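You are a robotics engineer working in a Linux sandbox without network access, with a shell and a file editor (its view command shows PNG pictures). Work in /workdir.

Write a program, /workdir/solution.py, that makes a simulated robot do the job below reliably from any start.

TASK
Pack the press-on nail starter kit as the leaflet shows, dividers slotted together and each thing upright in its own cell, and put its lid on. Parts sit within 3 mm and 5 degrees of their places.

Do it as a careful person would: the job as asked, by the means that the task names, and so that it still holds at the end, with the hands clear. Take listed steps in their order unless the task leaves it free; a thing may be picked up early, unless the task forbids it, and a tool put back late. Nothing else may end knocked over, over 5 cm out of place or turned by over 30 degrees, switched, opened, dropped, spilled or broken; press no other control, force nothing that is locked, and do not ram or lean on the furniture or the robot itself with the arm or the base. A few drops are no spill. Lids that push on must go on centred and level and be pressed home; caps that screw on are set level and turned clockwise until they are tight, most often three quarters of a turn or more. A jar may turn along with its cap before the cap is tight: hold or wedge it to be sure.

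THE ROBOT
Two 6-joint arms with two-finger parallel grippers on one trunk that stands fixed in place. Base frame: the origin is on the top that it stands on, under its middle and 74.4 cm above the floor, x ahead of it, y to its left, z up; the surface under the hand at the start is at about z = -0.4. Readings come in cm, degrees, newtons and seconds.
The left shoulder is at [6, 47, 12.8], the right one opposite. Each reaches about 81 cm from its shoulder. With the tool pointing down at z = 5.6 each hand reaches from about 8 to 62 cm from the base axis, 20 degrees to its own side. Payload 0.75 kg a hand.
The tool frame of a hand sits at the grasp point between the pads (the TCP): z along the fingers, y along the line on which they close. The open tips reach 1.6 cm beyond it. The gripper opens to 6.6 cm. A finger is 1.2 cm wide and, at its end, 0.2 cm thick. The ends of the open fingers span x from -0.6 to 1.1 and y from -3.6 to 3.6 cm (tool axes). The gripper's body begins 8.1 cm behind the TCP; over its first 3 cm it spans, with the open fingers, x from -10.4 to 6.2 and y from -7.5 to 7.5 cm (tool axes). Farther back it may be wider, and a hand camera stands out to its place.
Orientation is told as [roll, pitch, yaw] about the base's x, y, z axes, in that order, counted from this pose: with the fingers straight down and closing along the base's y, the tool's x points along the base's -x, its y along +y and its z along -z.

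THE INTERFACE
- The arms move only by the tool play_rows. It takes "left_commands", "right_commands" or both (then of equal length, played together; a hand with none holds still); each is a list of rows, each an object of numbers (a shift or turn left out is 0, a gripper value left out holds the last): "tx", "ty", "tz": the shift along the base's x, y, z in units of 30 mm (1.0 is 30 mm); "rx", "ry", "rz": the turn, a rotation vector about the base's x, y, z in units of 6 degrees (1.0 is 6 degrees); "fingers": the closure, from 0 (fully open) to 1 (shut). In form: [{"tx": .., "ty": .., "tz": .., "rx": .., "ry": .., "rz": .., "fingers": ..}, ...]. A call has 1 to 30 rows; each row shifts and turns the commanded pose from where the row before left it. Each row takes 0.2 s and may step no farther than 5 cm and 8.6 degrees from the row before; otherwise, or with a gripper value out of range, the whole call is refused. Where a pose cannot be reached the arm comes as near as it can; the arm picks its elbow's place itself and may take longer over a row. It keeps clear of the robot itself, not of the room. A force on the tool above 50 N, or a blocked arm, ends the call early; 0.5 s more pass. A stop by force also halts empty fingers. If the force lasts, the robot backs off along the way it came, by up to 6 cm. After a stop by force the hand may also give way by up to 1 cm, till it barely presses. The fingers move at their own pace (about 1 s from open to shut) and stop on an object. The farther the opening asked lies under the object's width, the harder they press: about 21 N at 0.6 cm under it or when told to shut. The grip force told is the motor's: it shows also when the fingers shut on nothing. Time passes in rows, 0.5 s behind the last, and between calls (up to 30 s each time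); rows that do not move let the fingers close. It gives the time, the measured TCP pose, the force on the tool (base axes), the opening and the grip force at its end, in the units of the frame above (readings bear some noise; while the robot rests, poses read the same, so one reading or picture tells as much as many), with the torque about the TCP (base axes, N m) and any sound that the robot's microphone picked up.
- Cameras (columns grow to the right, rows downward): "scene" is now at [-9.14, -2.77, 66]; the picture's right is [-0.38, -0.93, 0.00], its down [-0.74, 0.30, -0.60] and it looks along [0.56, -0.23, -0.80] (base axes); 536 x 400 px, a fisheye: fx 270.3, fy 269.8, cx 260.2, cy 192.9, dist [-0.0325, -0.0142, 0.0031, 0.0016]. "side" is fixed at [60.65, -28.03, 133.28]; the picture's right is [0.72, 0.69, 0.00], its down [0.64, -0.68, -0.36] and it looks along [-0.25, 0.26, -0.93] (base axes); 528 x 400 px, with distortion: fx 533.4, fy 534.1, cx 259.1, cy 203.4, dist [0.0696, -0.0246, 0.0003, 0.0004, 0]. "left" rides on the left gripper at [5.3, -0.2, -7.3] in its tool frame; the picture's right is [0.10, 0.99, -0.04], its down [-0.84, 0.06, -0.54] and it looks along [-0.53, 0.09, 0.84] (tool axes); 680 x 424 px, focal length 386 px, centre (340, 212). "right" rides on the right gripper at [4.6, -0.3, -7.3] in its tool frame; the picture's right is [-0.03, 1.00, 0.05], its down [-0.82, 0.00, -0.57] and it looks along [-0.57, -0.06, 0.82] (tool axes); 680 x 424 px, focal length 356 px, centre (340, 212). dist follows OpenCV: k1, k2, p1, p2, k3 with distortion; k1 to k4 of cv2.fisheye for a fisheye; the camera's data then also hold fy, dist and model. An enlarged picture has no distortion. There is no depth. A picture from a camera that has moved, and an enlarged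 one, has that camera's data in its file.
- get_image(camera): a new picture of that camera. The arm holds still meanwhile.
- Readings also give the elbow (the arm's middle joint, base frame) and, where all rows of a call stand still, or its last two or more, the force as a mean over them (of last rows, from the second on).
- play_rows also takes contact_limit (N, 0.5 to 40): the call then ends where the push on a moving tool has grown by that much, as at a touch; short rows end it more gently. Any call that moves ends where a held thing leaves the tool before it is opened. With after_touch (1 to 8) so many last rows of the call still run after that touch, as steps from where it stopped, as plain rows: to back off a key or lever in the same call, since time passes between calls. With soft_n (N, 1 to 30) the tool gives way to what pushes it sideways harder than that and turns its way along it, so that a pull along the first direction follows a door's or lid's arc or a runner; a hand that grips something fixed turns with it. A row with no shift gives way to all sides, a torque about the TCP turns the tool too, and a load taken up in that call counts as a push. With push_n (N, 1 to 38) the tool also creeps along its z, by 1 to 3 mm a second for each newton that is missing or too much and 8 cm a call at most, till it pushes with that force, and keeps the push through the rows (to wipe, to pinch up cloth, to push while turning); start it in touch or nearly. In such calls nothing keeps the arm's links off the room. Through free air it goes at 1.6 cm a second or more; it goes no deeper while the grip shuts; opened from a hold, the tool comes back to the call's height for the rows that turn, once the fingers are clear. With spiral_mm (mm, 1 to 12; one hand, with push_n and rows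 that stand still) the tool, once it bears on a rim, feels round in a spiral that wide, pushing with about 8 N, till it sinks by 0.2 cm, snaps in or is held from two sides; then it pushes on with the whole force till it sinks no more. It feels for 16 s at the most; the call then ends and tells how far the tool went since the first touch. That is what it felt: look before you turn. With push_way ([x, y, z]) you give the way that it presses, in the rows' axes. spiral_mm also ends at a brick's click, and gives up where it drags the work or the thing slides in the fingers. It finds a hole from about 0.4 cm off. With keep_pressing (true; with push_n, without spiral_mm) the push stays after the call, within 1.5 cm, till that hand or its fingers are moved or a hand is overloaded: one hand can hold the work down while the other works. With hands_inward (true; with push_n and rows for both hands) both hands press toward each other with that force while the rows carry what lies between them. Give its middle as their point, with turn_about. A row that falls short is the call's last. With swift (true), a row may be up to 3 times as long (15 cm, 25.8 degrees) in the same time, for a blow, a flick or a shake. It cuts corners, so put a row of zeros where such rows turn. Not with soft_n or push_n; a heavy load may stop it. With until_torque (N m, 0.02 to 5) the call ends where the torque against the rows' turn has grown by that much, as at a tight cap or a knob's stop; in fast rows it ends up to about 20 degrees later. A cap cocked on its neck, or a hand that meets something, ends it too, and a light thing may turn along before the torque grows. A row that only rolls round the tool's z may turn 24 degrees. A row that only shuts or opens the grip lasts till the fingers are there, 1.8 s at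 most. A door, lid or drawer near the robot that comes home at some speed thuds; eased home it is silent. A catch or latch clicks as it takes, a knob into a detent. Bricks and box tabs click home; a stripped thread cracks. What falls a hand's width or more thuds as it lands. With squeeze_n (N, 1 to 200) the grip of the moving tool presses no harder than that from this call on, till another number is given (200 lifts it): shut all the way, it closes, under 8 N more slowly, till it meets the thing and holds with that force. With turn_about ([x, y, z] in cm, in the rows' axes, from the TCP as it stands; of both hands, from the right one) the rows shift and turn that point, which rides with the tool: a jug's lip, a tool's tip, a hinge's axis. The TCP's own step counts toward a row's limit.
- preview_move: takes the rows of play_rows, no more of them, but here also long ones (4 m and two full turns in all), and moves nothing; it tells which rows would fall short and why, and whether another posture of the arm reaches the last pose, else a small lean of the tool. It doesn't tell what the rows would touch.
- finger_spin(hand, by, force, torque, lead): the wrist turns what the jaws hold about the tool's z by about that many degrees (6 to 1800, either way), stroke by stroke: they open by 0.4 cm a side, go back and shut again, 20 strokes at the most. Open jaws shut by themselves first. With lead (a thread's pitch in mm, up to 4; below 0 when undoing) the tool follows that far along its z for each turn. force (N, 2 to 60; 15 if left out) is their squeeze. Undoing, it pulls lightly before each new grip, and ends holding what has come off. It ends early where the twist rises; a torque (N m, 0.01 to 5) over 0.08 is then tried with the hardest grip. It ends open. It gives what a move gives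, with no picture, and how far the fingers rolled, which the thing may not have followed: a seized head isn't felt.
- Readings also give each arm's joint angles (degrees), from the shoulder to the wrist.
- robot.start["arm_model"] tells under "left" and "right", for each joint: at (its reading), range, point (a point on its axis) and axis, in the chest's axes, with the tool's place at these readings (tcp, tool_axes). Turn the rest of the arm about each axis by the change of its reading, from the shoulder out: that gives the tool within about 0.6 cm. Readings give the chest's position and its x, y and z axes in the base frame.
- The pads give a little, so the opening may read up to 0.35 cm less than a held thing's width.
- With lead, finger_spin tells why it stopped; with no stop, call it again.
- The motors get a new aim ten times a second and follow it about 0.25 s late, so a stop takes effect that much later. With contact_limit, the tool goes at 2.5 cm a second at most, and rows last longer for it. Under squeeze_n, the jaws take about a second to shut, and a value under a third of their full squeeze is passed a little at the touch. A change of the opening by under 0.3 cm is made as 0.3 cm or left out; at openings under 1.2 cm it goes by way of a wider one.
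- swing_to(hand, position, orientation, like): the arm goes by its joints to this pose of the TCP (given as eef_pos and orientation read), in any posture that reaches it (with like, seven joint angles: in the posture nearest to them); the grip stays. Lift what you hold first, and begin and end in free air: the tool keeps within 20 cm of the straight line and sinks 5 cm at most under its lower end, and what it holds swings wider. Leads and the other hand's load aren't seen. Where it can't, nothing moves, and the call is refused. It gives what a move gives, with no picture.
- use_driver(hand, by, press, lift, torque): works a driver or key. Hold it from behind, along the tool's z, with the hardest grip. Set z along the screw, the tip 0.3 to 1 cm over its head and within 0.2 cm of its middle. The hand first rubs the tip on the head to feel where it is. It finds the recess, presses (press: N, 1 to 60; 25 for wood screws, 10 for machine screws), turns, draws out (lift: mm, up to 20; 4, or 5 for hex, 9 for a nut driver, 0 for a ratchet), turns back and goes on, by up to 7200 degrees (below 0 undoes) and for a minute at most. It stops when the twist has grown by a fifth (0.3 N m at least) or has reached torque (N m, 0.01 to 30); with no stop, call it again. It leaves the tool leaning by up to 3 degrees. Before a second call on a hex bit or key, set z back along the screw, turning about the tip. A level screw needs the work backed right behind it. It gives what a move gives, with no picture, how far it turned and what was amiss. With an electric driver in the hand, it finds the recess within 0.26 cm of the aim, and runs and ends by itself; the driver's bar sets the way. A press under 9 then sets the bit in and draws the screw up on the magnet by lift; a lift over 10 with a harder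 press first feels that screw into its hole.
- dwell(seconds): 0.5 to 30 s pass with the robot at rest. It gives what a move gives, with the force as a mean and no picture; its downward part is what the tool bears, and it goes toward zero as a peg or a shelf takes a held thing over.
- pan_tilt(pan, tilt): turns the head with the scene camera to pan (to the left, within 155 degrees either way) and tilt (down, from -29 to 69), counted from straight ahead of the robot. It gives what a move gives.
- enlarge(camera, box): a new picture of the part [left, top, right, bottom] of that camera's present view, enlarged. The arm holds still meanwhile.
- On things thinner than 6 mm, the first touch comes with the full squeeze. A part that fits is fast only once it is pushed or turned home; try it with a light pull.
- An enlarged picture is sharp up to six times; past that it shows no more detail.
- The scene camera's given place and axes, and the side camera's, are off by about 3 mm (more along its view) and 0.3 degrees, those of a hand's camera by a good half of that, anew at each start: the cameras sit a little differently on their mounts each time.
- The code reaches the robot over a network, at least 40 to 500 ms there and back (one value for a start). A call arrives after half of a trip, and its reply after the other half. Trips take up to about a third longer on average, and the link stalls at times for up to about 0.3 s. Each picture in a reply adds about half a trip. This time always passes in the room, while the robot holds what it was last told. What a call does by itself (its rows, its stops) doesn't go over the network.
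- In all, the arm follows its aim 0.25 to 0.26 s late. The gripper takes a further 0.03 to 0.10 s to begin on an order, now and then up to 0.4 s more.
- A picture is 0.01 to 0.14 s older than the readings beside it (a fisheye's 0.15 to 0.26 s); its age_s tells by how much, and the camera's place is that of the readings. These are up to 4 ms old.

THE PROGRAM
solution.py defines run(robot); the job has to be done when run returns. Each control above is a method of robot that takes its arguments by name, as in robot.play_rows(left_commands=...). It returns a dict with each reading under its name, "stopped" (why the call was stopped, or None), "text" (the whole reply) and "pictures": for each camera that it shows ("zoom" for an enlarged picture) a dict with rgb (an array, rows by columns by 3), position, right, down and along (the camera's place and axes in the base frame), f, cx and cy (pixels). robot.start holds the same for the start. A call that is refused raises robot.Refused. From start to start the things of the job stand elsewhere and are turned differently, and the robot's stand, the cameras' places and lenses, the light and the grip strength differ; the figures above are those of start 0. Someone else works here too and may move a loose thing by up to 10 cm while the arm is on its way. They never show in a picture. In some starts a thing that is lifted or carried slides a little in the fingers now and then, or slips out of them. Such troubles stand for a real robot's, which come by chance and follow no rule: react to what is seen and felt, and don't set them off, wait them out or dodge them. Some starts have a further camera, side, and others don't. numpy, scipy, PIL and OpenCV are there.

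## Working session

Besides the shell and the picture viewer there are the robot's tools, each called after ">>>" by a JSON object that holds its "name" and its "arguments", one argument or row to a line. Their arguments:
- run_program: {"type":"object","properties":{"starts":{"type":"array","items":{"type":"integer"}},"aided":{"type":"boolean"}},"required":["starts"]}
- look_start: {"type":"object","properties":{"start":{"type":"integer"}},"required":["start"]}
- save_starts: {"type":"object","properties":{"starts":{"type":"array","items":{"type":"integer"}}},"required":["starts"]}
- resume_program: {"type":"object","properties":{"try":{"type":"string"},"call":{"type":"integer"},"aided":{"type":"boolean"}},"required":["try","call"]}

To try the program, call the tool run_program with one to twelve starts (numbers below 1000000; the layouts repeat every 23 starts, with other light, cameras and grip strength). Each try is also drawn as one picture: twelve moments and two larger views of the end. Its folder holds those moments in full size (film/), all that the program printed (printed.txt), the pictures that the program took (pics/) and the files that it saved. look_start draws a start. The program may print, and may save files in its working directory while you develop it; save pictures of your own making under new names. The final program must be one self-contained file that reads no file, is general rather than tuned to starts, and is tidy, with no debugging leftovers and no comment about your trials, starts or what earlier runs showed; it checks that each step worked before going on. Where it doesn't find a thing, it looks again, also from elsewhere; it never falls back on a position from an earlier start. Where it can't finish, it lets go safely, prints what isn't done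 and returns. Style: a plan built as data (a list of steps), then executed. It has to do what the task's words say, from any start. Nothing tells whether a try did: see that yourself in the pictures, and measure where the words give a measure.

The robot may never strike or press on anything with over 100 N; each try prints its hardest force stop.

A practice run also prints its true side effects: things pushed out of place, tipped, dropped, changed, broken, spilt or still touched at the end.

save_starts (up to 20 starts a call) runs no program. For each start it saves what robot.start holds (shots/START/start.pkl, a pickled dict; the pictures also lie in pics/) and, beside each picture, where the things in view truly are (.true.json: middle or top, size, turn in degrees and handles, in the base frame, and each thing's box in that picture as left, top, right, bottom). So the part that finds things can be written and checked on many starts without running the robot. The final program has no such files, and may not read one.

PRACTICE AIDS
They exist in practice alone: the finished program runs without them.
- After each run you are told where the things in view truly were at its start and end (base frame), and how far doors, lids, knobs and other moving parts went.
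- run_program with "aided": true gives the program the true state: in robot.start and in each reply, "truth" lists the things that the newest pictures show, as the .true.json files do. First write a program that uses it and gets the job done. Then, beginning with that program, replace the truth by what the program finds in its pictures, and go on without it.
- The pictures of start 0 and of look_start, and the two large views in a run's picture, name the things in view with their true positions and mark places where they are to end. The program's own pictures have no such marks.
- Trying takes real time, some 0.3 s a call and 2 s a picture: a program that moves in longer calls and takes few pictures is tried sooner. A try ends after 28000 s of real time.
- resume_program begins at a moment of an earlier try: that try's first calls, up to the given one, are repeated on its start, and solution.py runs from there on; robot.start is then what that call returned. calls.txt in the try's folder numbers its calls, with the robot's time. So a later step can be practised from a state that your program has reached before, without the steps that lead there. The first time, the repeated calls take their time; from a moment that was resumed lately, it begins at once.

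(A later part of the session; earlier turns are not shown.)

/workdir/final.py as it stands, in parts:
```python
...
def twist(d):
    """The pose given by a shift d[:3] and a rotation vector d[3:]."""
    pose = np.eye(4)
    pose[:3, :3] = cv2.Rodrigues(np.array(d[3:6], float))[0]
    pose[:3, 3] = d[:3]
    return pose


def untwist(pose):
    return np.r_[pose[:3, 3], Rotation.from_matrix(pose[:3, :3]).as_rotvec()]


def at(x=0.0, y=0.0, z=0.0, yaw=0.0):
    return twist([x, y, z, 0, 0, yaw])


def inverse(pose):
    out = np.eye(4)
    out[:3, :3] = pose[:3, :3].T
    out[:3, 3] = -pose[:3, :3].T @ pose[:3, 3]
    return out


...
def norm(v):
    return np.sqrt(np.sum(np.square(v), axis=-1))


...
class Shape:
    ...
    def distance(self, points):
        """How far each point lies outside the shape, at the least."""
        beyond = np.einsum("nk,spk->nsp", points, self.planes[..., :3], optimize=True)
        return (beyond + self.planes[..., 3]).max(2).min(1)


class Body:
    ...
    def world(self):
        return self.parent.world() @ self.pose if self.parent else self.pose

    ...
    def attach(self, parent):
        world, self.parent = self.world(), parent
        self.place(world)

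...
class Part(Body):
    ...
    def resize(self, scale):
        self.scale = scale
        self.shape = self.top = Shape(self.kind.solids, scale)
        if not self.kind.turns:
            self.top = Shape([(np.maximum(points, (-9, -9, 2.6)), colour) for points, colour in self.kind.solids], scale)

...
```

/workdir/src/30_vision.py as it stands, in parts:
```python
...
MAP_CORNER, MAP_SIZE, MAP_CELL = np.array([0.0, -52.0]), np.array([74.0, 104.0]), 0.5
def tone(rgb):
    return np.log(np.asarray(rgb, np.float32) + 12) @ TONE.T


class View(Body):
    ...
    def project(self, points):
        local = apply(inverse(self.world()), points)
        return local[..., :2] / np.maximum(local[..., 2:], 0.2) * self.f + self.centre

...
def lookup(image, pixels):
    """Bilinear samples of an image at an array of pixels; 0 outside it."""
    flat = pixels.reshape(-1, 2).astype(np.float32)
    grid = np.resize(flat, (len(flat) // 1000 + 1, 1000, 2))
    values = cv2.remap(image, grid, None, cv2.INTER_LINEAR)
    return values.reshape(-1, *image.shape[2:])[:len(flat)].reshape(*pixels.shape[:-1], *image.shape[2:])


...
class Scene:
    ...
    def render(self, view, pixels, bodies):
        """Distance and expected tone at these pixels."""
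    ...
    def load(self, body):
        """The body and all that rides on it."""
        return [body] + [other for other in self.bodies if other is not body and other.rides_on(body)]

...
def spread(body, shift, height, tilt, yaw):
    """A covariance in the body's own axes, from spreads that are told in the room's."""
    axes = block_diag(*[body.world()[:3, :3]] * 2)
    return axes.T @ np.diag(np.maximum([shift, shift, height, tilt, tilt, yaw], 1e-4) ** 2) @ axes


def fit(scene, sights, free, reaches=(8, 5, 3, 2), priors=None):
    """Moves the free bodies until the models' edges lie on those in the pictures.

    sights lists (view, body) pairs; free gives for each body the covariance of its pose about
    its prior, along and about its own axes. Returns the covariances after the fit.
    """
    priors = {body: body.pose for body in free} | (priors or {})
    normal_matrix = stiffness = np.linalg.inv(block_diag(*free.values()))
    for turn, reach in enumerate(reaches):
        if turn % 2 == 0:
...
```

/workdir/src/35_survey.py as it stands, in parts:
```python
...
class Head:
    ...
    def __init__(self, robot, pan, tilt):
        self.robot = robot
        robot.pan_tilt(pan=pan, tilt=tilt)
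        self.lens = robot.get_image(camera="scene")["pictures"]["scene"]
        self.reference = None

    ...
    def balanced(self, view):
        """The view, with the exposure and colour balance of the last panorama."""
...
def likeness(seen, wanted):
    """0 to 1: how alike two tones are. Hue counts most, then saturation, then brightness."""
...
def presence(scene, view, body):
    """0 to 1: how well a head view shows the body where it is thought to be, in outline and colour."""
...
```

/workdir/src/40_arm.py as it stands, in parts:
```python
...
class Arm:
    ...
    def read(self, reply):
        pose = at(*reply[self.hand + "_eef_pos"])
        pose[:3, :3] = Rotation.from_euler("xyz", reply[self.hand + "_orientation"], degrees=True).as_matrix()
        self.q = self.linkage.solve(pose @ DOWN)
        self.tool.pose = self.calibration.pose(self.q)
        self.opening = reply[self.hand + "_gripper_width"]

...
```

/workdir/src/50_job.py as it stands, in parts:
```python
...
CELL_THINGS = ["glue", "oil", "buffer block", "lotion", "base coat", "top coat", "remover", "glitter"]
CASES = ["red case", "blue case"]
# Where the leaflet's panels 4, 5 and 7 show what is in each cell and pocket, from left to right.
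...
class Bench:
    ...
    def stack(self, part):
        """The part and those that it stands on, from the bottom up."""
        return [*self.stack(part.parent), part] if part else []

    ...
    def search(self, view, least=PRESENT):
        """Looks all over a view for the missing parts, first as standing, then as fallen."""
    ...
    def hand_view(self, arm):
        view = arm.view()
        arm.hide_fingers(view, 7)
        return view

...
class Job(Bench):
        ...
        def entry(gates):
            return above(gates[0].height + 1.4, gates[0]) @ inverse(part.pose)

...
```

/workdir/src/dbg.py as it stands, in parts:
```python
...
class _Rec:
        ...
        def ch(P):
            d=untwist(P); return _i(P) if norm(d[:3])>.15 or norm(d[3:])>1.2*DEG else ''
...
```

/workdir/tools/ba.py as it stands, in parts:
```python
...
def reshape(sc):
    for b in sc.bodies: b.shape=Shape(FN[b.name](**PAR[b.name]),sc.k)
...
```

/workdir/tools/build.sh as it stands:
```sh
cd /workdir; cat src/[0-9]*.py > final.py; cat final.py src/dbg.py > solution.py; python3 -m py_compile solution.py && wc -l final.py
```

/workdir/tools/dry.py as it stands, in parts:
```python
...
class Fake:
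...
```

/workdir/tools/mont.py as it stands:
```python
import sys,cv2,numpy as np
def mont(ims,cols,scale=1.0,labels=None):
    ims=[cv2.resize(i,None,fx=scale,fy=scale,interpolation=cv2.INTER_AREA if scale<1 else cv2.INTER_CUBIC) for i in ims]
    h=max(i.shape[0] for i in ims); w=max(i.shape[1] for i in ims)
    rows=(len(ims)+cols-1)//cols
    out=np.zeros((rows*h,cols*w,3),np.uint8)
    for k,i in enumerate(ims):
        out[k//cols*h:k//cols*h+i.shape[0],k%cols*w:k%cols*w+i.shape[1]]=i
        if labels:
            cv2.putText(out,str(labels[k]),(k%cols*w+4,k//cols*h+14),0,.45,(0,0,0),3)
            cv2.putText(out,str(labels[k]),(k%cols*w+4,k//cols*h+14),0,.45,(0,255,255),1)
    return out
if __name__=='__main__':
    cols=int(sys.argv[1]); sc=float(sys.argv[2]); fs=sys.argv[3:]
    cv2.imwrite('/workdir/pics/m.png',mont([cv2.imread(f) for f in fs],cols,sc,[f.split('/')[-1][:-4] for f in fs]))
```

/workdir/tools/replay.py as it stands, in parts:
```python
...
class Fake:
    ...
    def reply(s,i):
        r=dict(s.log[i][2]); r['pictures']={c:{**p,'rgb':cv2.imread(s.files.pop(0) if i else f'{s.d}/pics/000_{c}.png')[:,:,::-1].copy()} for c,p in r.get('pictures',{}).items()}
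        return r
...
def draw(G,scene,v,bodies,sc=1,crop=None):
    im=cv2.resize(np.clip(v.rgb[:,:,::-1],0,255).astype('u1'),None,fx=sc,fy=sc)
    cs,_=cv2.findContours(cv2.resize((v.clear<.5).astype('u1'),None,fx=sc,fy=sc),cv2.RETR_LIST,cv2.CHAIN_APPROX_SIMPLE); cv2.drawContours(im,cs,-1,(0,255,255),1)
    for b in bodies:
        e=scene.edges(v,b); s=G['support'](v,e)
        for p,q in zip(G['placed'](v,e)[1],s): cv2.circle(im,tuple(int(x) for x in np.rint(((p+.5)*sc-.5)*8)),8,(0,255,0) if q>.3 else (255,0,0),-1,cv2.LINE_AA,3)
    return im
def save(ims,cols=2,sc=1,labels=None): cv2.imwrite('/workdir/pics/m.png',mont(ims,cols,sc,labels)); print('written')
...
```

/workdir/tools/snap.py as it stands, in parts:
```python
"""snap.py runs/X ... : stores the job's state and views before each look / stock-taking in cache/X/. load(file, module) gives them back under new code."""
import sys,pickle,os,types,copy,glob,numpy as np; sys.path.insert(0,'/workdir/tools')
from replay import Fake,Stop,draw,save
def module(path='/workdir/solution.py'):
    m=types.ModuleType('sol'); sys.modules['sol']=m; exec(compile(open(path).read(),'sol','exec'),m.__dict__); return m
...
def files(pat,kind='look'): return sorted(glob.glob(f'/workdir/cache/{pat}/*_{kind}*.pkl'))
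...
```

```bash
cd /workdir && python3 tools/slips.py runs/016_start1 runs/016_start4 runs/016_start5 runs/015_start7 runs/014_start7 runs/013_start4 runs/013_start7 runs/012_start4 runs/012_start7 runs/016_start0 runs/016_start6 runs/016_start8 runs/016_start9 runs/016_start10| cut -c1-150; grep -l "left the tool" runs/*/trace.txt; ls runs/016_start1 runs/016_start1/film; python3 - <<'E'
import pickle
for s,i in ((1,687),(5,601)):
    L=pickle.load(open(f'/workdir/runs/016_start{s}/log.pkl','rb'))
    for j in (i-1,i,i+1):
        for t in L[j][2].get('truth',[]):
            if 'case' in t['name'] or 'tier' in t['name']: print(s,j,{k:t[k] for k in ('name','centre','yaw','tilt')})
E
```

```text
runs/016_start1 33 carries
  57 long divider d[-2.6  2.6  1.8] tilt 0>0 w 0.23>0.23 move 26 
  173 hort divider d[ 5.5 -7.6  2.5] tilt 0>1 w 0.16>0.16 move 29 
  209 hort divider d[ 8.2 -9.   3.8] tilt 0>1 w 0.23>0.23 move 22 
  245 hort divider d[ 1.5  2.3 -0.3] tilt 2>1 w 0.12>0.12 move 3 
  284 hort divider d[ 1.5 -8.9  2.6] tilt 0>0 w 0.16>0.16 move 19 
  368 i oil bottle d[-3.2 -6.6  4.3] tilt 0>3 w 1.38>1.38 move 31 
  398 buffer block d[-2.1 -3.2  2.8] tilt 0>1 w 2.6>2.6 move 27 
runs/016_start4 42 carries
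  100 hort divider d[ 4.1  0.  -2.8] tilt 1>2 w 0.2>0.2 move 26 
  137 hort divider d[ 2.9  0.4 -0.2] tilt 1>1 w 0.12>0.12 move 6 
  171 hort divider d[ 0.3 -2.8  2.2] tilt 0>0 w 0.12>0.12 move 17 
  209 hort divider d[ 3.  -0.2  0.9] tilt 0>0 w 0.12>0.12 move 10 
  244 hort divider d[ 1.5 -3.3  3.5] tilt 0>2 w 0.15>0.15 move 18 
  290  glue bottle d[-2.7  0.4 -0.4] tilt 1>0 w 1.18>1.18 move 14 
  325 i oil bottle d[ 1.   2.9 -2.3] tilt 0>0 w 1.38>1.38 move 16 
runs/016_start5 33 carries
  56 long divider d[ 1.1  5.1 -0.1] tilt 0>0 w 0.17>0.17 move 26 
  98 hort divider d[-3.8 15.  -1.5] tilt 0>1 w 0.22>0.22 move 28 
  133 hort divider d[-2.5 17.5 -2.8] tilt 0>0 w 0.13>0.13 move 21 
  167 hort divider d[ 6.4 -4.6 -1.1] tilt 0>0 w 0.13>0.13 move 17 
  266 buffer block d[-2.2 12.1 -4.4] tilt 0>0 w 2.67>2.67 move 27 
  297 otion bottle d[-5.4  3.8  1. ] tilt 0>0 w 1.64>1.64 move 35 
  333  coat bottle d[  8.5   2.8 -39.9] tilt 0>0 w 1.35>0.0 move 4 STOP
runs/015_start7 51 carries
  133 hort divider d[-1.6 -2.2 -2. ] tilt 0>4 w 0.12>0.12 move 21 
  645 upper tier d[-19.    1.  -37.9] tilt 0>0 w 1.25>0.0 move 4 STOP
  708 nail case d[-0.9 -2.7  0.3] tilt 0>1 w 4.8>4.8 move 11 
  812 bow lid d[-1.5  5.1  2.7] tilt 0>16 w 1.8>1.8 move 20 
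  883 bow lid d[ 0.   2.5 -1.1] tilt 2>22 w 1.8>1.8 move 52 
  892 bow lid d[-0.9 -2.4  0.9] tilt 22>3 w 1.8>1.8 move 52 
  956 bow lid d[-0.3  2.1 -0.6] tilt 6>15 w 1.8>1.8 move 52 
runs/014_start7 29 carries
  137 hort divider d[-0.6 -2.9 -0.8] tilt 0>0 w 0.12>0.12 move 21 
  340 otion bottle d[ 0.3 -2.3  1.4] tilt 25>9 w 1.56>1.56 move 51 
  350 otion bottle d[-0.1  2.5 -0.4] tilt 10>9 w 1.56>1.56 move 19 
  352 otion bottle d[ 1.3 -4.3  1.1] tilt 9>9 w 1.56>1.56 move 42 
  366 otion bottle d[-1.5  2.4 -0.6] tilt 9>10 w 1.56>1.56 move 28 
  370 otion bottle d[ 1.2 -3.6  2.3] tilt 9>9 w 1.56>1.56 move 42 
  384 otion bottle d[-1.3  2.3 -0.8] tilt 9>10 w 1.56>1.56 move 28 
runs/013_start4 12 carries
  143 hort divider d[ 2.9 -0.4 -0.6] tilt 0>1 w 0.15>0.15 move 6 
  179 hort divider d[-2.9 -2.2  3.2] tilt 1>0 w 0.15>0.15 move 15 
  218 hort divider d[ 3.1 -0.9  0.7] tilt 0>0 w 0.15>0.15 move 10 
  253 hort divider d[ 0.2 -1.6  5.8] tilt 0>1 w 0.15>0.15 move 18 
runs/013_start7 21 carries
  333  glue bottle d[ 0.8 -4.1  1.2] tilt 0>19 w 1.2>1.2 move 45 
  342  glue bottle d[-0.3  4.5 -2.2] tilt 19>2 w 1.2>1.2 move 42 
  443  glue bottle d[ 0.5 -6.   1.9] tilt 0>21 w 1.22>1.2 move 44 
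  453  glue bottle d[-2.3  4.7 -4.7] tilt 21>0 w 1.2>1.2 move 42 
  543  glue bottle d[-0.2 -5.   1.5] tilt 0>21 w 1.25>1.2 move 40 
  553  glue bottle d[-3.2  5.1 -2.2] tilt 22>15 w 1.2>1.2 move 40 
  643  glue bottle d[ 0.6 -5.1  2.1] tilt 0>24 w 1.25>1.2 move 44 
runs/012_start4 4 carries
  57 long divider d[-2.3  0.2 -1. ] tilt 1>1 w 0.15>0.15 move 28 
runs/012_start7 8 carries
  96 hort divider d[ 0.6  0.2 -3.1] tilt 0>4 w 0.12>0.12 move 31 
runs/016_start0 32 carries
  56 long divider d[-5.3  1.9  0.1] tilt 0>0 w 0.17>0.17 move 25 
  96 hort divider d[ 0.5 -6.1 -0.3] tilt 0>1 w 0.14>0.14 move 17 
  129 hort divider d[ 3.6 -8.  -0.2] tilt 0>1 w 0.17>0.17 move 35 
  162 hort divider d[ 0.6 -8.3 -1.3] tilt 0>0 w 0.17>0.17 move 17 
  204  glue bottle d[ 3.9 -3.9  0. ] tilt 0>1 w 1.2>1.2 move 12 
  236 i oil bottle d[-2.  -4.4 -0.3] tilt 0>1 w 1.37>1.37 move 22 
  264 buffer block d[-4.8 -3.4  0.1] tilt 0>0 w 2.55>2.55 move 23 
runs/016_start6 34 carries
  104 hort divider d[-7.2  4.8 -2.9] tilt 0>2 w 0.11>0.11 move 36 
  137 hort divider d[-6.5  5.  -2. ] tilt 0>0 w 0.22>0.22 move 15 
  210 hort divider d[-7.4  4.3 -2.1] tilt 0>1 w 0.11>0.11 move 17 
  312 buffer block d[-1.4 -2.3 -3.3] tilt 0>1 w 2.54>2.54 move 22 
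  350 otion bottle d[-5.  -3.5  2.3] tilt 0>0 w 1.54>1.54 move 43 
  416  coat bottle d[ 2.3  3.2 -4.2] tilt 0>0 w 1.38>1.27 move 35 
  446 mover bottle d[ 5.6 -0.1 -2.3] tilt 1>1 w 1.35>1.35 move 36 
runs/016_start8 40 carries
  102 hort divider d[-6.7 15.2 -5.7] tilt 0>0 w 0.13>0.13 move 26 
  171 hort divider d[ 1.8 -0.4 -2.2] tilt 1>1 w 0.15>0.15 move 24 
  206 hort divider d[-6.8 15.5 -4.4] tilt 0>4 w 0.13>0.13 move 15 
  285 i oil bottle d[-11.4   0.7  -0.2] tilt 0>1 w 1.41>1.41 move 29 
  316 buffer block d[ 7.6 -1.  -0.3] tilt 0>0 w 2.6>2.6 move 17 
  394 otion bottle d[ 6.9  1.  -0.2] tilt 0>0 w 1.6>1.6 move 37 
  461  coat bottle d[ 5.1 -8.1 -0.9] tilt 0>1 w 1.3>1.3 move 14 
runs/016_start9 30 carries
  96 hort divider d[-6.2 10.1 -1.1] tilt 0>0 w 0.18>0.18 move 31 
  129 hort divider d[-8.6 12.  -0.9] tilt 1>1 w 0.12>0.12 move 30 
  165 hort divider d[-4.1  7.9  0.3] tilt 0>1 w 0.18>0.18 move 22 
  236 i oil bottle d[-1.2  2.4  0.5] tilt 0>1 w 1.36>1.36 move 28 
  265 buffer block d[-3.6  2.5 -0.3] tilt 0>0 w 2.52>2.52 move 20 
  293 otion bottle d[-8.6  3.   1.5] tilt 0>1 w 1.56>1.56 move 44 
  333  coat bottle d[-0.6  3.1  0.5] tilt 0>1 w 1.26>1.26 move 18 
runs/016_start10 30 carries
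  56 long divider d[-0.7 -2.9 -1. ] tilt 0>0 w 0.16>0.16 move 30 
  132 hort divider d[-2.9 -1.  -0.2] tilt 0>1 w 0.12>0.12 move 28 
  237 i oil bottle d[0.3 2.7 0.8] tilt 0>0 w 1.4>1.4 move 27 
  266 buffer block d[-0.3  2.5 -0.6] tilt 0>1 w 2.57>2.57 move 19 
  362  coat bottle d[-1.   2.9  0.1] tilt 0>0 w 1.29>1.29 move 33 
  393 mover bottle d[-0.1  3.4  0.5] tilt 0>1 w 1.4>1.4 move 26 
  496 nail case d[1.6 4.3 0.9] tilt 0>0 w 4.88>4.88 move 17 
runs/015_start7/trace.txt
runs/016_start1/trace.txt
runs/016_start5/trace.txt
runs/016_start1:
calls.txt
film
film.png
log.pkl
pics
printed.txt
solution.py
trace.txt

runs/016_start1/film:
00_0s.png
01_54s.png
02_98s.png
03_139s.png
04_200s.png
05_281s.png
06_438s.png
07_606s.png
08_792s.png
09_926s.png
10_1083s.png
11_1207s.png
1 686 {'name': 'upper tier', 'centre': [31.3, -3.1, 7.1], 'yaw': 80.0, 'tilt': 0}
1 686 {'name': 'nail case', 'centre': [32.1, 1.2, 7.3], 'yaw': -101.0, 'tilt': 0}
1 687 {'name': 'upper tier', 'centre': [31.3, -3.1, 7.2], 'yaw': 80.0, 'tilt': 0}
1 687 {'name': 'nail case', 'centre': [32.1, 1.2, 7.4], 'yaw': -101.0, 'tilt': 0}
1 688 {'name': 'upper tier', 'centre': [31.3, -3.1, 7.2], 'yaw': 80.0, 'tilt': 0}
1 688 {'name': 'nail case', 'centre': [32.1, 1.2, 7.4], 'yaw': -101.0, 'tilt': 0}
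5 600 {'name': 'upper tier', 'centre': [29.0, -2.3, 6.8], 'yaw': 83.0, 'tilt': 0}
5 600 {'name': 'nail case', 'centre': [26.3, 1.1, 11.2], 'yaw': -132.0, 'tilt': 1}
5 601 {'name': 'upper tier', 'centre': [29.0, -2.3, 6.8], 'yaw': 83.0, 'tilt': 0}
5 601 {'name': 'nail case', 'centre': [26.2, 1.1, 9.2], 'yaw': -133.0, 'tilt': 0}
5 602 {'name': 'upper tier', 'centre': [29.0, -2.3, 6.8], 'yaw': 83.0, 'tilt': 0}
5 602 {'name': 'nail case', 'centre': [26.2, 1.1, 9.2], 'yaw': -133.0, 'tilt': 0}
```

```bash
cd /workdir && python3 - <<'E'
import pickle,glob
for d in sorted(glob.glob('runs/016_*')):
    L=pickle.load(open(d+'/log.pkl','rb')); out=[]
    for i,(n,k,r) in enumerate(L):
        if k.get('squeeze_n')==200:
            h='left' if 'left_commands' in k else 'right'
            f=[L[j][2].get(h+'_grasp_force') for j in (i-1,i,i+1)]; w=[L[j][2].get(h+'_gripper_width') for j in (i-1,i,i+1)]
            out.append(f"{f[1]:.0f}" if f[1]>20 else f"<{i} {f} {w} dt {L[i-1][2]['clock']-L[i-2][2]['clock']:.1f} {L[i][2]['clock']-L[i-1][2]['clock']:.1f}>")
    print(d,*out)
E
```

```text
runs/016_start0 22 21 21 21 <200 [6.2, 19.7, 19.8] [1.26, 1.2, 1.2] dt 1.4 1.3> 21 20 <289 [5.5, 19.9, 20.4] [1.62, 1.57, 1.57] dt 1.4 1.3> 21 21 <389 [6.0, 19.1, 19.1] [1.43, 1.4, 1.4] dt 1.4 0.8> <419 [5.4, 19.5, 19.0] [1.62, 1.57, 1.57] dt 1.4 1.4> <450 [3.6, 19.4, 19.0] [1.65, 1.57, 1.57] dt 1.4 1.3> <490 [6.2, 18.0, 18.3] [1.29, 1.26, 1.26] dt 1.2 1.3> <528 [4.2, 19.9, 20.4] [4.87, 4.79, 4.79] dt 1.4 1.4> <560 [3.8, 19.5, 19.3] [4.87, 4.79, 4.79] dt 1.4 1.4> <602 [5.7, 19.2, 19.9] [1.85, 1.79, 1.79] dt 1.2 1.4>
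runs/016_start1 <53 [4.2, 3.8, 4.0] [0.23, 0.23, 0.23] dt 1.4 1.0> <85 [4.2, 4.1, 5.2] [0.23, 0.23, 0.23] dt 1.4 0.9> <128 [4.6, 4.7, 4.1] [0.23, 0.23, 0.23] dt 1.4 1.0> 33 <205 [4.4, 4.5, 4.3] [0.23, 0.23, 0.23] dt 1.4 1.0> 33 33 28 33 32 31 33 33 29 33 33 31 31
runs/016_start10 27 27 27 27 25 24 25 25 27 27 27 25 24 26 25 23
runs/016_start4 25 <96 [4.9, 5.1, 4.5] [0.2, 0.2, 0.2] dt 1.2 0.9> 24 24 24 23 21 22 23 22 22 23 24 23 24 22 22 23 21 22 22 21
runs/016_start5 30 <94 [3.6, 3.1, 3.3] [0.22, 0.22, 0.22] dt 1.2 0.8> 30 30 27 27 28 27 30 30 30 31 30 30 30 30 28
runs/016_start6 33 34 <133 [4.3, 4.3, 3.9] [0.22, 0.22, 0.22] dt 1.2 0.8> <167 [5.7, 5.3, 5.1] [0.19, 0.19, 0.19] dt 1.2 0.8> 33 33 33 31 33 33 33 33 33 31 33 30 31 30
runs/016_start8 <55 [4.1, 4.5, 4.5] [0.21, 0.21, 0.21] dt 1.4 0.8> 33 33 33 33 33 33 31 30 <369 [2.0, 1.9, 2.0] [0.0, 0.0, 0.0] dt 2.2 0.9> 33 33 33 34 32 33 33 33 34 30 31 33
runs/016_start9 <52 [18.7, 18.5, 18.6] [0.18, 0.18, 0.18] dt 1.3 0.8> <92 [7.3, 7.2, 7.5] [0.18, 0.18, 0.18] dt 1.2 0.9> 33 <161 [6.1, 6.0, 6.9] [0.18, 0.18, 0.18] dt 1.3 0.8> 31 32 31 33 33 33 33 33 28 30 31 29
```

```bash
cd /workdir && cat > tools/rel.py <<'E'
"""true offset from goal (mm, base axes) of bottles/cases: last look, before opening, after opening, after retreat"""
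import pickle,sys,numpy as np,re
TN={'glu':'glue','oil':'oil','buf':'buffer','lot':'lotion','bas':'base coat','top':'top coat','rem':'remover','gli':'glitter','red':'nail case'}
K=list(TN); A=[]
for d in sys.argv[1:]:
    L=pickle.load(open(d+'/log.pkl','rb')); out=[]
    for l in open(d+'/trace.txt'):
        w=l.split()
        if w[1]=='STEP': n=w[2][:3]
        if w[1]=='pick': arm=w[2][0]+w[5]; yaw=int(w[-3])
        if w[1]=='look': last=int(w[0])
        if w[1]=='letgo' and n in TN:
            i=int(w[0]); row=[]
            for j in (last,i,i+1,i+2):
                T=L[j][2]['truth']; b=[t for t in T if 'box' in t['name']][0]; q=[t for t in T if TN[n] in t['name']]
                if not q: row.append([np.nan]*2); continue
                s=b['size'][0]/19; a=np.radians(b['yaw']%180-180); R=np.array([[np.cos(a),-np.sin(a)],[np.sin(a),np.cos(a)]]); k=K.index(n)
                g=np.array([(k%4-1.5)*4.6,2.3-4.6*(k//4)]) if k<8 else np.array([-4.55,0])
                row.append(10*(np.array(q[0]['centre'][:2])-b['centre'][:2]-R@g*s))
            row=np.array(row)
            if np.abs(row[-1]).max()<8: A.append((n,arm,yaw,row))
np.set_printoptions(precision=1,suppress=True)
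for n in K:
    R=np.array([a[3] for a in A if a[0]==n]); print(n,len(R),'mean',np.nanmean(R,0).ravel(),'sd',np.nanstd(R,0).ravel(),'max',np.linalg.norm(R[:,-1],axis=1).max().round(1))
for n in sorted({a[1] for a in A}):
    R=np.array([a[3] for a in A if a[1]==n]); print(n,len(R),'mean',np.nanmean(R,0).ravel(),'sd',np.nanstd(R,0).ravel())
E
python3 tools/rel.py runs/016_*; grep -o '"name[^}]*' shots/0/pics/*scene.true.json | head -0; python3 -c "
import json,glob
f=glob.glob('/workdir/shots/0/pics/*scene*.true.json')[0]; j=json.load(open(f)); print(type(j), list(j)[:10] if isinstance(j,dict) else j[0])"
```

```text
glu 8 mean [1.1 0.3 0.9 0.3 0.5 0.  0.5 0. ] sd [0.7 0.7 0.6 0.5 0.9 0.5 0.9 0.5] max 2.0
oil 8 mean [ 0.2 -0.1  0.4  0.1  0.3 -0.1  0.3 -0.1] sd [0.8 0.8 0.4 0.7 0.5 0.8 0.5 0.8] max 1.3
buf 8 mean [-0.1 -0.  -0.2 -0.2 -0.2 -0.2 -0.2 -0.2] sd [0.6 0.8 0.7 0.5 0.8 0.5 0.8 0.5] max 1.3
lot 8 mean [ 1.  -0.5  0.5 -0.2  0.4 -0.1  0.6 -0.1] sd [0.7 0.9 0.6 0.9 0.6 0.7 0.7 0.7] max 1.6
bas 11 mean [ 0.8  0.2  0.7 -0.2  1.2 -0.3  1.2 -0.2] sd [0.7 0.9 1.1 0.6 1.2 0.7 1.2 0.7] max 3.7
top 8 mean [0.7 0.1 1.1 0.  1.  0.  1.  0. ] sd [0.5 1.1 0.8 0.5 0.9 0.5 0.9 0.5] max 2.1
rem 8 mean [ 1.1 -0.3  1.2 -0.3  1.  -0.3  0.9 -0.3] sd [1.3 0.9 0.6 0.6 0.9 0.7 1.  0.7] max 2.2
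gli 10 mean [ 0.5  0.3  0.7  0.   1.  -0.1  0.9  0. ] sd [0.9 0.7 0.5 0.8 0.9 1.1 0.9 1.2] max 3.3
red 7 mean [ 1.1 -0.7  1.2 -0.6  1.4 -0.4  1.4 -0.4] sd [0.6 0.9 0.4 0.9 0.2 1.1 0.2 1.1] max 2.4
l0 17 mean [ 1.3 -0.1  1.3 -0.1  1.3 -0.3  1.3 -0.2] sd [0.6 0.8 0.4 0.7 0.6 0.7 0.6 0.7]
l12 20 mean [ 0.4 -0.2  0.6 -0.2  0.5 -0.1  0.5 -0.1] sd [0.7 1.  0.8 0.7 0.9 0.7 0.9 0.7]
l24 20 mean [ 0.5  0.   0.4 -0.1  0.5 -0.1  0.4 -0.1] sd [1.  0.8 0.8 0.8 0.9 0.9 0.9 1. ]
l34 6 mean [ 0.2  0.8  0.   0.3  0.4 -0.   0.4 -0. ] sd [0.5 0.8 0.8 0.7 1.4 0.8 1.4 0.8]
r0 9 mean [ 1.  -0.1  0.7 -0.2  0.8 -0.   0.9 -0. ] sd [1.1 0.8 0.8 0.6 0.8 0.8 0.8 0.8]
r12 4 mean [ 1.1 -0.7  1.1 -0.4  1.3 -0.4  1.3 -0.4] sd [0.5 0.8 0.4 0.4 0.4 0.4 0.4 0.4]
<class 'dict'> ['time_s', 'things']
```

```bash
cd /workdir && cat > tools/bias.py <<'E'
import sys,re,numpy as np,collections
A=collections.defaultdict(list)
for d in sys.argv[1:]:
    prev=None
    for l in open(d+'/trace.txt'):
        w=l.split()
        if w[1]=='STEP': n=w[2][:3]; prev=None; st='held'
        if w[1]=='letgo':
            st='free'
            if prev is not None: A[(g,'held')].append(prev)
        m=re.search(r'rel\[(\S+) (\S+) (\S+)\|.*T\[(\S+) (\S+) (\S+)\|',l)
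        if m:
            g='back' if n in 'glu oil lot' else 'front' if n in 'bas top rem gli' else n
            v=np.array(m.groups(),float); prev=v if np.abs(v[:2]).max()<6 else None
            if st=='free' and prev is not None: A[(g,'free')].append(v)
np.set_printoptions(precision=1,suppress=True)
for k in sorted(A):
    v=np.array(A[k]); print(k,len(v),'est',v[:,:2].mean(0),'true',v[:,3:5].mean(0),'true-est',(v[:,3:]-v[:,:3]).mean(0),'sd',(v[:,3:]-v[:,:3]).std(0))
E
python3 tools/bias.py runs/016_*; python3 -c "
import json,glob
f=glob.glob('/workdir/shots/0/pics/*scene*.true.json')[0]; j=json.load(open(f)); [print(t) for t in j['things'] if 'box' in t['name'] or 'case' in t['name'] or 'buffer' in t['name'] or 'top' in t['name']]"
```

```text
('back', 'free') 24 est [-0.1  0.2] true [-0.1  0.5] true-est [0.  0.2 0.5] sd [0.6 0.7 0.5]
('back', 'held') 24 est [0.2 0.2] true [-0.   0.7] true-est [-0.2  0.4  0. ] sd [0.6 0.8 0.8]
('buf', 'free') 8 est [ 0.1 -0.6] true [ 0.2 -0.1] true-est [0.1 0.5 0.4] sd [0.8 0.5 0.7]
('buf', 'held') 8 est [-0.2  0.1] true [ 0.  -0.1] true-est [ 0.2 -0.2  0.2] sd [0.7 1.  0.7]
('front', 'free') 37 est [0.1 0.9] true [0. 1.] true-est [-0.   0.1  0.5] sd [0.7 0.7 0.5]
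('front', 'held') 37 est [-0.1  0.1] true [-0.1  0.8] true-est [-0.1  0.6 -0.6] sd [0.7 0.9 0.8]
('lid', 'free') 6 est [-0.3  0. ] true [-0.5  0.3] true-est [-0.2  0.3  0.2] sd [0.7 0.7 0.7]
('lid', 'held') 6 est [0.2 0. ] true [-0.3  0. ] true-est [-0.5  0.   0.8] sd [0.5 1.  0.9]
('lon', 'free') 10 est [0.1 0.2] true [0.3 0.4] true-est [0.2 0.2 1.7] sd [0.6 0.9 3.8]
('lon', 'held') 10 est [-0.1  0.3] true [0.1 0.3] true-est [ 0.2  0.  -0.1] sd [0.6 0.4 0.5]
('red', 'free') 7 est [0.3 1. ] true [0.6 1.7] true-est [0.3 0.7 0.3] sd [1.  0.5 0.5]
('red', 'held') 7 est [ 0.  -0.1] true [0.9 1.4] true-est [ 0.9  1.6 -1. ] sd [1.5 0.5 1.1]
('sho', 'free') 25 est [ 0. -0.] true [ 0.3 -0.1] true-est [ 0.3 -0.1  0.2] sd [0.6 0.6 0.6]
('sho', 'held') 25 est [-0.7  0. ] true [ 0.3 -0. ] true-est [ 1.  -0.  -0.4] sd [1.2 0.5 0.8]
('upp', 'free') 8 est [-0.2  0. ] true [-0.2  0. ] true-est [0.  0.  0.1] sd [0.5 0.5 0.6]
('upp', 'held') 8 est [ 0.  -0.1] true [-0.1  0. ] true-est [-0.1  0.1  0.2] sd [0.6 0.6 0.4]
{'name': 'starter kit box', 'centre': [34.3, 2.1, 2.7], 'size': [17.9, 9.2, 6.2], 'yaw': -92.0, 'tilt': 0, 'foot_top_z': [-0.4, 5.8], 'box': [151, 193, 222, 251]}
{'name': 'mini buffer block', 'centre': [39.6, 23.1, 2.7], 'size': [2.6, 2.6, 5.2], 'yaw': -14.0, 'tilt': 0, 'foot_top_z': [0.1, 5.3], 'box': [110, 218, 125, 235]}
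{'name': 'top coat bottle', 'centre': [60.9, 21.2, 2.2], 'size': [3.0, 3.0, 5.2], 'yaw': -153.0, 'tilt': 0, 'foot_top_z': [-0.4, 4.8], 'box': [117, 177, 126, 184]}
{'name': 'nail case', 'centre': [21.6, 11.1, 1.1], 'size': [7.0, 4.9, 1.8], 'yaw': 74.0, 'tilt': 0, 'foot_top_z': [0.2, 2.0], 'box': [151, 260, 182, 284]}
```

```bash
cd /workdir && python3 - <<'E'
import re,glob,collections
A=collections.defaultdict(list); B=collections.defaultdict(list)
for f in glob.glob('runs/01[56]_*/trace.txt'):
    prev=''
    for l in open(f):
        w=l.split()
        if w[1]=='look' and prev in('letgo','grip'):
            m=re.findall(r'(\w{3})(?:\[[^\]]*\])? (\S+)/(\S+)',l)
            if m: n,a,b=m[-1]; (A if prev=='letgo' else B)[n].append((int(a) if a!='-' else -1,int(b) if b!='-' else -1))
        if w[1] in('look','letgo','grip'): prev=w[1]
for X in A,B:
    for n,v in X.items(): print(n,len(v),sorted(v,key=lambda p:max(p))[:5], 'median',sorted(max(p) for p in v)[len(v)//2])
    print()
E
python3 tools/mont.py 2 1 runs/016_start1/film/11*.png runs/016_start5/film/11*.png; (python3 tools/snap.py runs/016_start1 >/dev/null 2>&1 & python3 tools/snap.py runs/016_start5 >/dev/null 2>&1; wait); ls cache/016_start1 | tail -6; ls cache/016_start5 | tail -6
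```

```text
lon 13 [(45, 59), (65, 63), (62, 69), (68, 69), (63, 70)] median 72
sho 38 [(60, 57), (62, 59), (55, 62), (62, 64), (64, 60)] median 77
glu 13 [(10, 18), (5, 20), (21, 15), (5, 21), (22, -1)] median 27
oil 11 [(23, 25), (26, -1), (18, 26), (27, 31), (28, 36)] median 37
buf 15 [(32, -1), (35, -1), (39, 33), (45, 28), (48, -1)] median 51
lot 17 [(39, 38), (41, 39), (42, 33), (43, 36), (43, 38)] median 45
bas 14 [(32, 20), (37, -1), (41, 8), (41, 40), (35, 42)] median 47
top 12 [(53, 61), (30, 67), (47, 67), (68, 37), (57, 69)] median 71
rem 12 [(38, 57), (57, 59), (44, 59), (44, 61), (45, 61)] median 63
gli 15 [(24, 48), (30, 57), (21, 61), (37, 62), (36, 63)] median 67
upp 11 [(80, 78), (80, 80), (82, 81), (82, 82), (83, 80)] median 84
red 10 [(59, 58), (60, 61), (62, 60), (62, 61), (68, 62)] median 70
blu 9 [(60, 62), (63, 60), (64, 57), (65, 55), (65, 61)] median 65
lid 10 [(6, 9), (76, 71), (77, 78), (79, 78), (79, 70)] median 80

lon 13 [(56, 66), (68, 59), (49, 69), (54, 70), (60, 71)] median 71
sho 38 [(12, 22), (22, 32), (5, 33), (35, 33), (39, 38)] median 66
glu 8 [(54, 53), (56, 45), (58, 56), (61, 61), (60, 64)] median 64
oil 8 [(59, 61), (59, 61), (59, 62), (53, 63), (51, 65)] median 65
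buf 15 [(45, 23), (71, 74), (75, -1), (78, 73), (69, 80)] median 86
lot 11 [(47, 54), (46, 55), (55, 56), (58, 58), (60, -1)] median 62
bas 12 [(60, 36), (70, 12), (70, 34), (74, 54), (64, 74)] median 77
top 8 [(59, 60), (48, 67), (63, 67), (64, 68), (56, 70)] median 70
rem 9 [(47, 59), (44, 62), (51, 62), (48, 63), (49, 64)] median 64
gli 12 [(41, 29), (48, 4), (56, 61), (59, 64), (64, 64)] median 67
upp 12 [(69, 77), (77, 72), (73, 78), (79, 77), (75, 79)] median 79
red 11 [(47, -1), (48, 29), (48, 43), (50, 49), (51, -1)] median 51
blu 10 [(45, 42), (50, 34), (49, 52), (53, 50), (52, 55)] median 57
lid 11 [(72, 71), (70, 73), (75, 62), (75, 69), (75, 73)] median 75

0680_look_held3_bluecase.pkl
0686_look_held3_bluecase.pkl
0700_stock.pkl
0718_stock.pkl
0736_stock.pkl
0754_stock.pkl
0591_look_free1_redcase.pkl
0599_look_held1_redcase.pkl
0613_stock.pkl
0631_stock.pkl
0649_stock.pkl
0667_stock.pkl
```

View /workdir/pics/m.png

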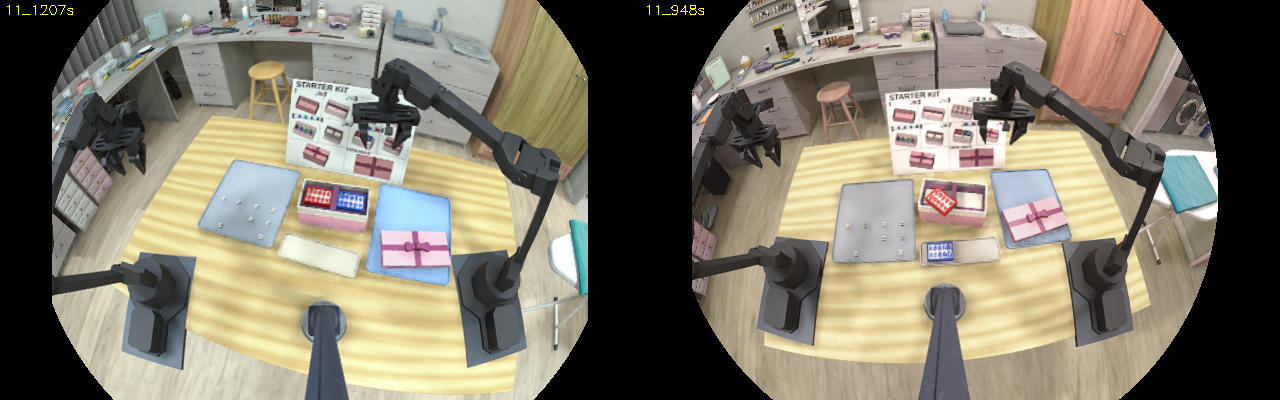

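```bash
cd /workdir && cat > src/37_hunt.py <<'E'


class Sightings:
    """What several views tell about a part that may lie anywhere, in any pose."""

    STRIDE = 3

    def __init__(self, scene, part):
        self.scene, self.part, self.charts = scene, part, {}
        self.random = np.random.default_rng(0)

    def add(self, view):
        """Charts where a view shows the part's colours, and the known things do not explain them."""
        scene = self.scene
        pixels = np.stack(np.meshgrid(*[np.arange(0.0, size, self.STRIDE) for size in view.size]), -1)
        depth, expected = scene.render(view, pixels.reshape(-1, 2), scene.bodies)
        seen = tone(lookup(view.rgb, pixels))
        own = np.max([likeness(seen, face) for name in set(self.part.shape.materials) for face in scene.tones[name]], 0)
        explained = cv2.dilate(likeness(seen, expected.reshape(seen.shape)), np.ones((3, 3)))
        marks = (1.3 * own / (own + explained + 0.1) - 0.3 - 0.3 * own * explained) * lookup(view.clear, pixels)
        self.charts[view] = np.dstack([marks, np.minimum(depth, 200).reshape(marks.shape)]).astype(np.float32)

    def evidence(self, points):
        """How much the views that can see these points speak for the part being there."""
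        total = np.minimum(points[..., 2] - self.scene.table, 0) * len(self.charts)
        for view, chart in self.charts.items():
            there = lookup(chart, view.project(points) / self.STRIDE)
            total += there[..., 0] * (norm(points - view.world()[:3, 3]) < there[..., 1] + 0.2)
        return total

    def likeliest(self, tried):
        """The most likely place of the part, away from those tried; None if there is no trace of it."""
        axes = [np.arange(low, low + size, 0.7) for low, size in zip([*MAP_CORNER, self.scene.table], [*MAP_SIZE, 13])]
        points = np.stack(np.meshgrid(*axes), -1)
        blur = self.part.shape.radius / 3
        scores = ndimage.gaussian_filter(np.maximum(self.evidence(points), 0) ** 2, (blur, blur, 1))
        for place in tried:
            scores[norm(points - place) < 3] = 0
        return points.reshape(-1, 3)[scores.argmax()] if scores.max() > 0.05 else None

    def outlines(self, place):
        """Poses near a place in which the part keeps best within its colours, by a random search."""
        shape, random = self.part.shape, self.random
        points = random.uniform(shape.low, shape.high, (4000, 3))
        points = points[np.abs(shape.distance(points) + 0.1) < 0.1][:120] - shape.middle
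        turns, places, scores = Rotation.random(320, random).as_matrix(), np.tile(place, (320, 1)), np.full(320, -np.inf)
        for round_, size in enumerate(np.geomspace(1, 0.05, 70)):
            spin = Rotation.from_rotvec(random.normal(0, 0.4 * size, places.shape)).as_matrix()
            trial = (spin @ turns, places + random.normal(0, 0.2 * shape.radius * size, places.shape))
            score = self.evidence(points @ trial[0].transpose(0, 2, 1) + trial[1][:, None]).mean(1)
            better = score > scores
            turns[better], places[better], scores[better] = trial[0][better], trial[1][better], score[better]
            if round_ >= 10 and round_ % 3 == 0:
                ranks = np.argsort(-scores.reshape(4, 80)) + 80 * np.arange(4)[:, None]
                kept = np.repeat(ranks[:, :40], 2)
                turns, places, scores = turns[kept], places[kept], scores[kept]
        self.debug = scores[::80]
        return [at(*places[k]) @ block_diag(turns[k], 1) @ at(*-shape.middle) for k in range(0, 320, 80)]

    def pin_down(self, place):
        """Leaves the part in its best pose near a place, and returns its presence there."""
        scene, part, middle = self.scene, self.part, at(*self.part.shape.middle)
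        flips = [middle @ twist([0, 0, 0, *np.pi * axis]) @ inverse(middle) for axis in np.eye(4, 3, -1)]
        best = (0.0, part.pose)
        for pose, flip in itertools.product(self.outlines(place), flips[:4 if part.kind.turns == 1 else 2]):
            part.pose = pose @ flip
            fit(scene, [(view, part) for view in self.charts], {part: spread(part, 0.4, 0.4, 0.15, 0.15)}, (10, 7, 5, 3))
            shown = np.mean(sorted(presence(scene, view, part) for view in self.charts)[-3:])
            best = max(best, (shown, part.pose), key=lambda entry: entry[0])
        part.pose = best[1]
        return best[0]
E
cat > tools/h1.py <<'E'
import sys,time; sys.path.insert(0,'/workdir/tools')
from snap import *
m=module(); ims=[]
for run,f,name in (('016_start1','0700','blue case'),('016_start5','0613','red case')):
    d=load(f'/workdir/cache/{run}/{f}_stock.pkl'); job=d['job']; part=job.parts[name]
    F=Fake('/workdir/runs/'+run,None); views=[d['view']]
    for i in range(1,d['i']+9):
        if i<=d['i']:
            for c in F.log[i][2].get('pictures',{}): F.files.pop(0)
            continue
        r=F.reply(i); n,k,_=F.log[i]
        if n=='get_image':
            arm=[a for a in job.arms if a.hand==k['camera']][0]; arm.read(F.log[i-1][2]); arm.robot=types.SimpleNamespace(get_image=lambda **k:r)
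            v=job.head.balanced(job.hand_view(arm)); v.attach(None); views.append(v)
    t=time.time(); S=m.Sightings(job.scene,part)
    for v in views: S.add(v)
    print(len(views),time.time()-t); p=S.likeliest([]); print(p,time.time()-t); s=S.pin_down(p); print(s,S.debug,part.middle(),m.untwist(part.pose)[3:]/m.DEG,time.time()-t)
    for v in views:
        c=np.clip(v.project(part.middle()).astype(int),110,v.size-110); im=draw(vars(m),job.scene,v,[part]); ch=cv2.resize(S.charts[v][...,0],None,fx=3,fy=3) if (cv2:=m.cv2) else 0
        sl=np.s_[c[1]-110:c[1]+110,c[0]-110:c[0]+110]; ims.append(np.vstack([im[sl],np.repeat(np.clip(80+170*ch[sl],0,255).astype('u1')[...,None],3,2)]))
save(ims,4)
E
sh tools/build.sh; python3 tools/h1.py
```

```text
1778 final.py
4 0.346829891204834
[48.30 15.90 -0.50] 0.4463975429534912
0.016761482916463885 [1.31 1.35 1.35 1.31] [47.15 12.07  1.69] [-100.13  -69.21   50.08] 2.2028956413269043
4 0.3138597011566162
[38.50 23.60 -0.50] 0.41185498237609863
0.012375496303366283 [1.14 1.15 1.14 1.14] [38.44 22.89  2.25] [-55.36  49.71 -74.05] 2.0893473625183105
written
```

```bash
cd /workdir && python3 - <<'E'
s=open('tools/h1.py').read()
s=s[:s.index("    for v in views:\n        c=")]+"""    for v in views[::2]:
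        ch=m.cv2.resize(S.charts[v][...,0],(500,320)); ims+=[m.cv2.resize(np.clip(v.rgb[...,::-1],0,255).astype('u1'),(500,320)),np.repeat(np.clip(80+170*ch,0,255).astype('u1')[...,None],3,2)]
save(ims,4,.7)
"""
open('tools/h2.py','w').write(s)
E
python3 tools/h2.py | tail -1
```

```text
written
```

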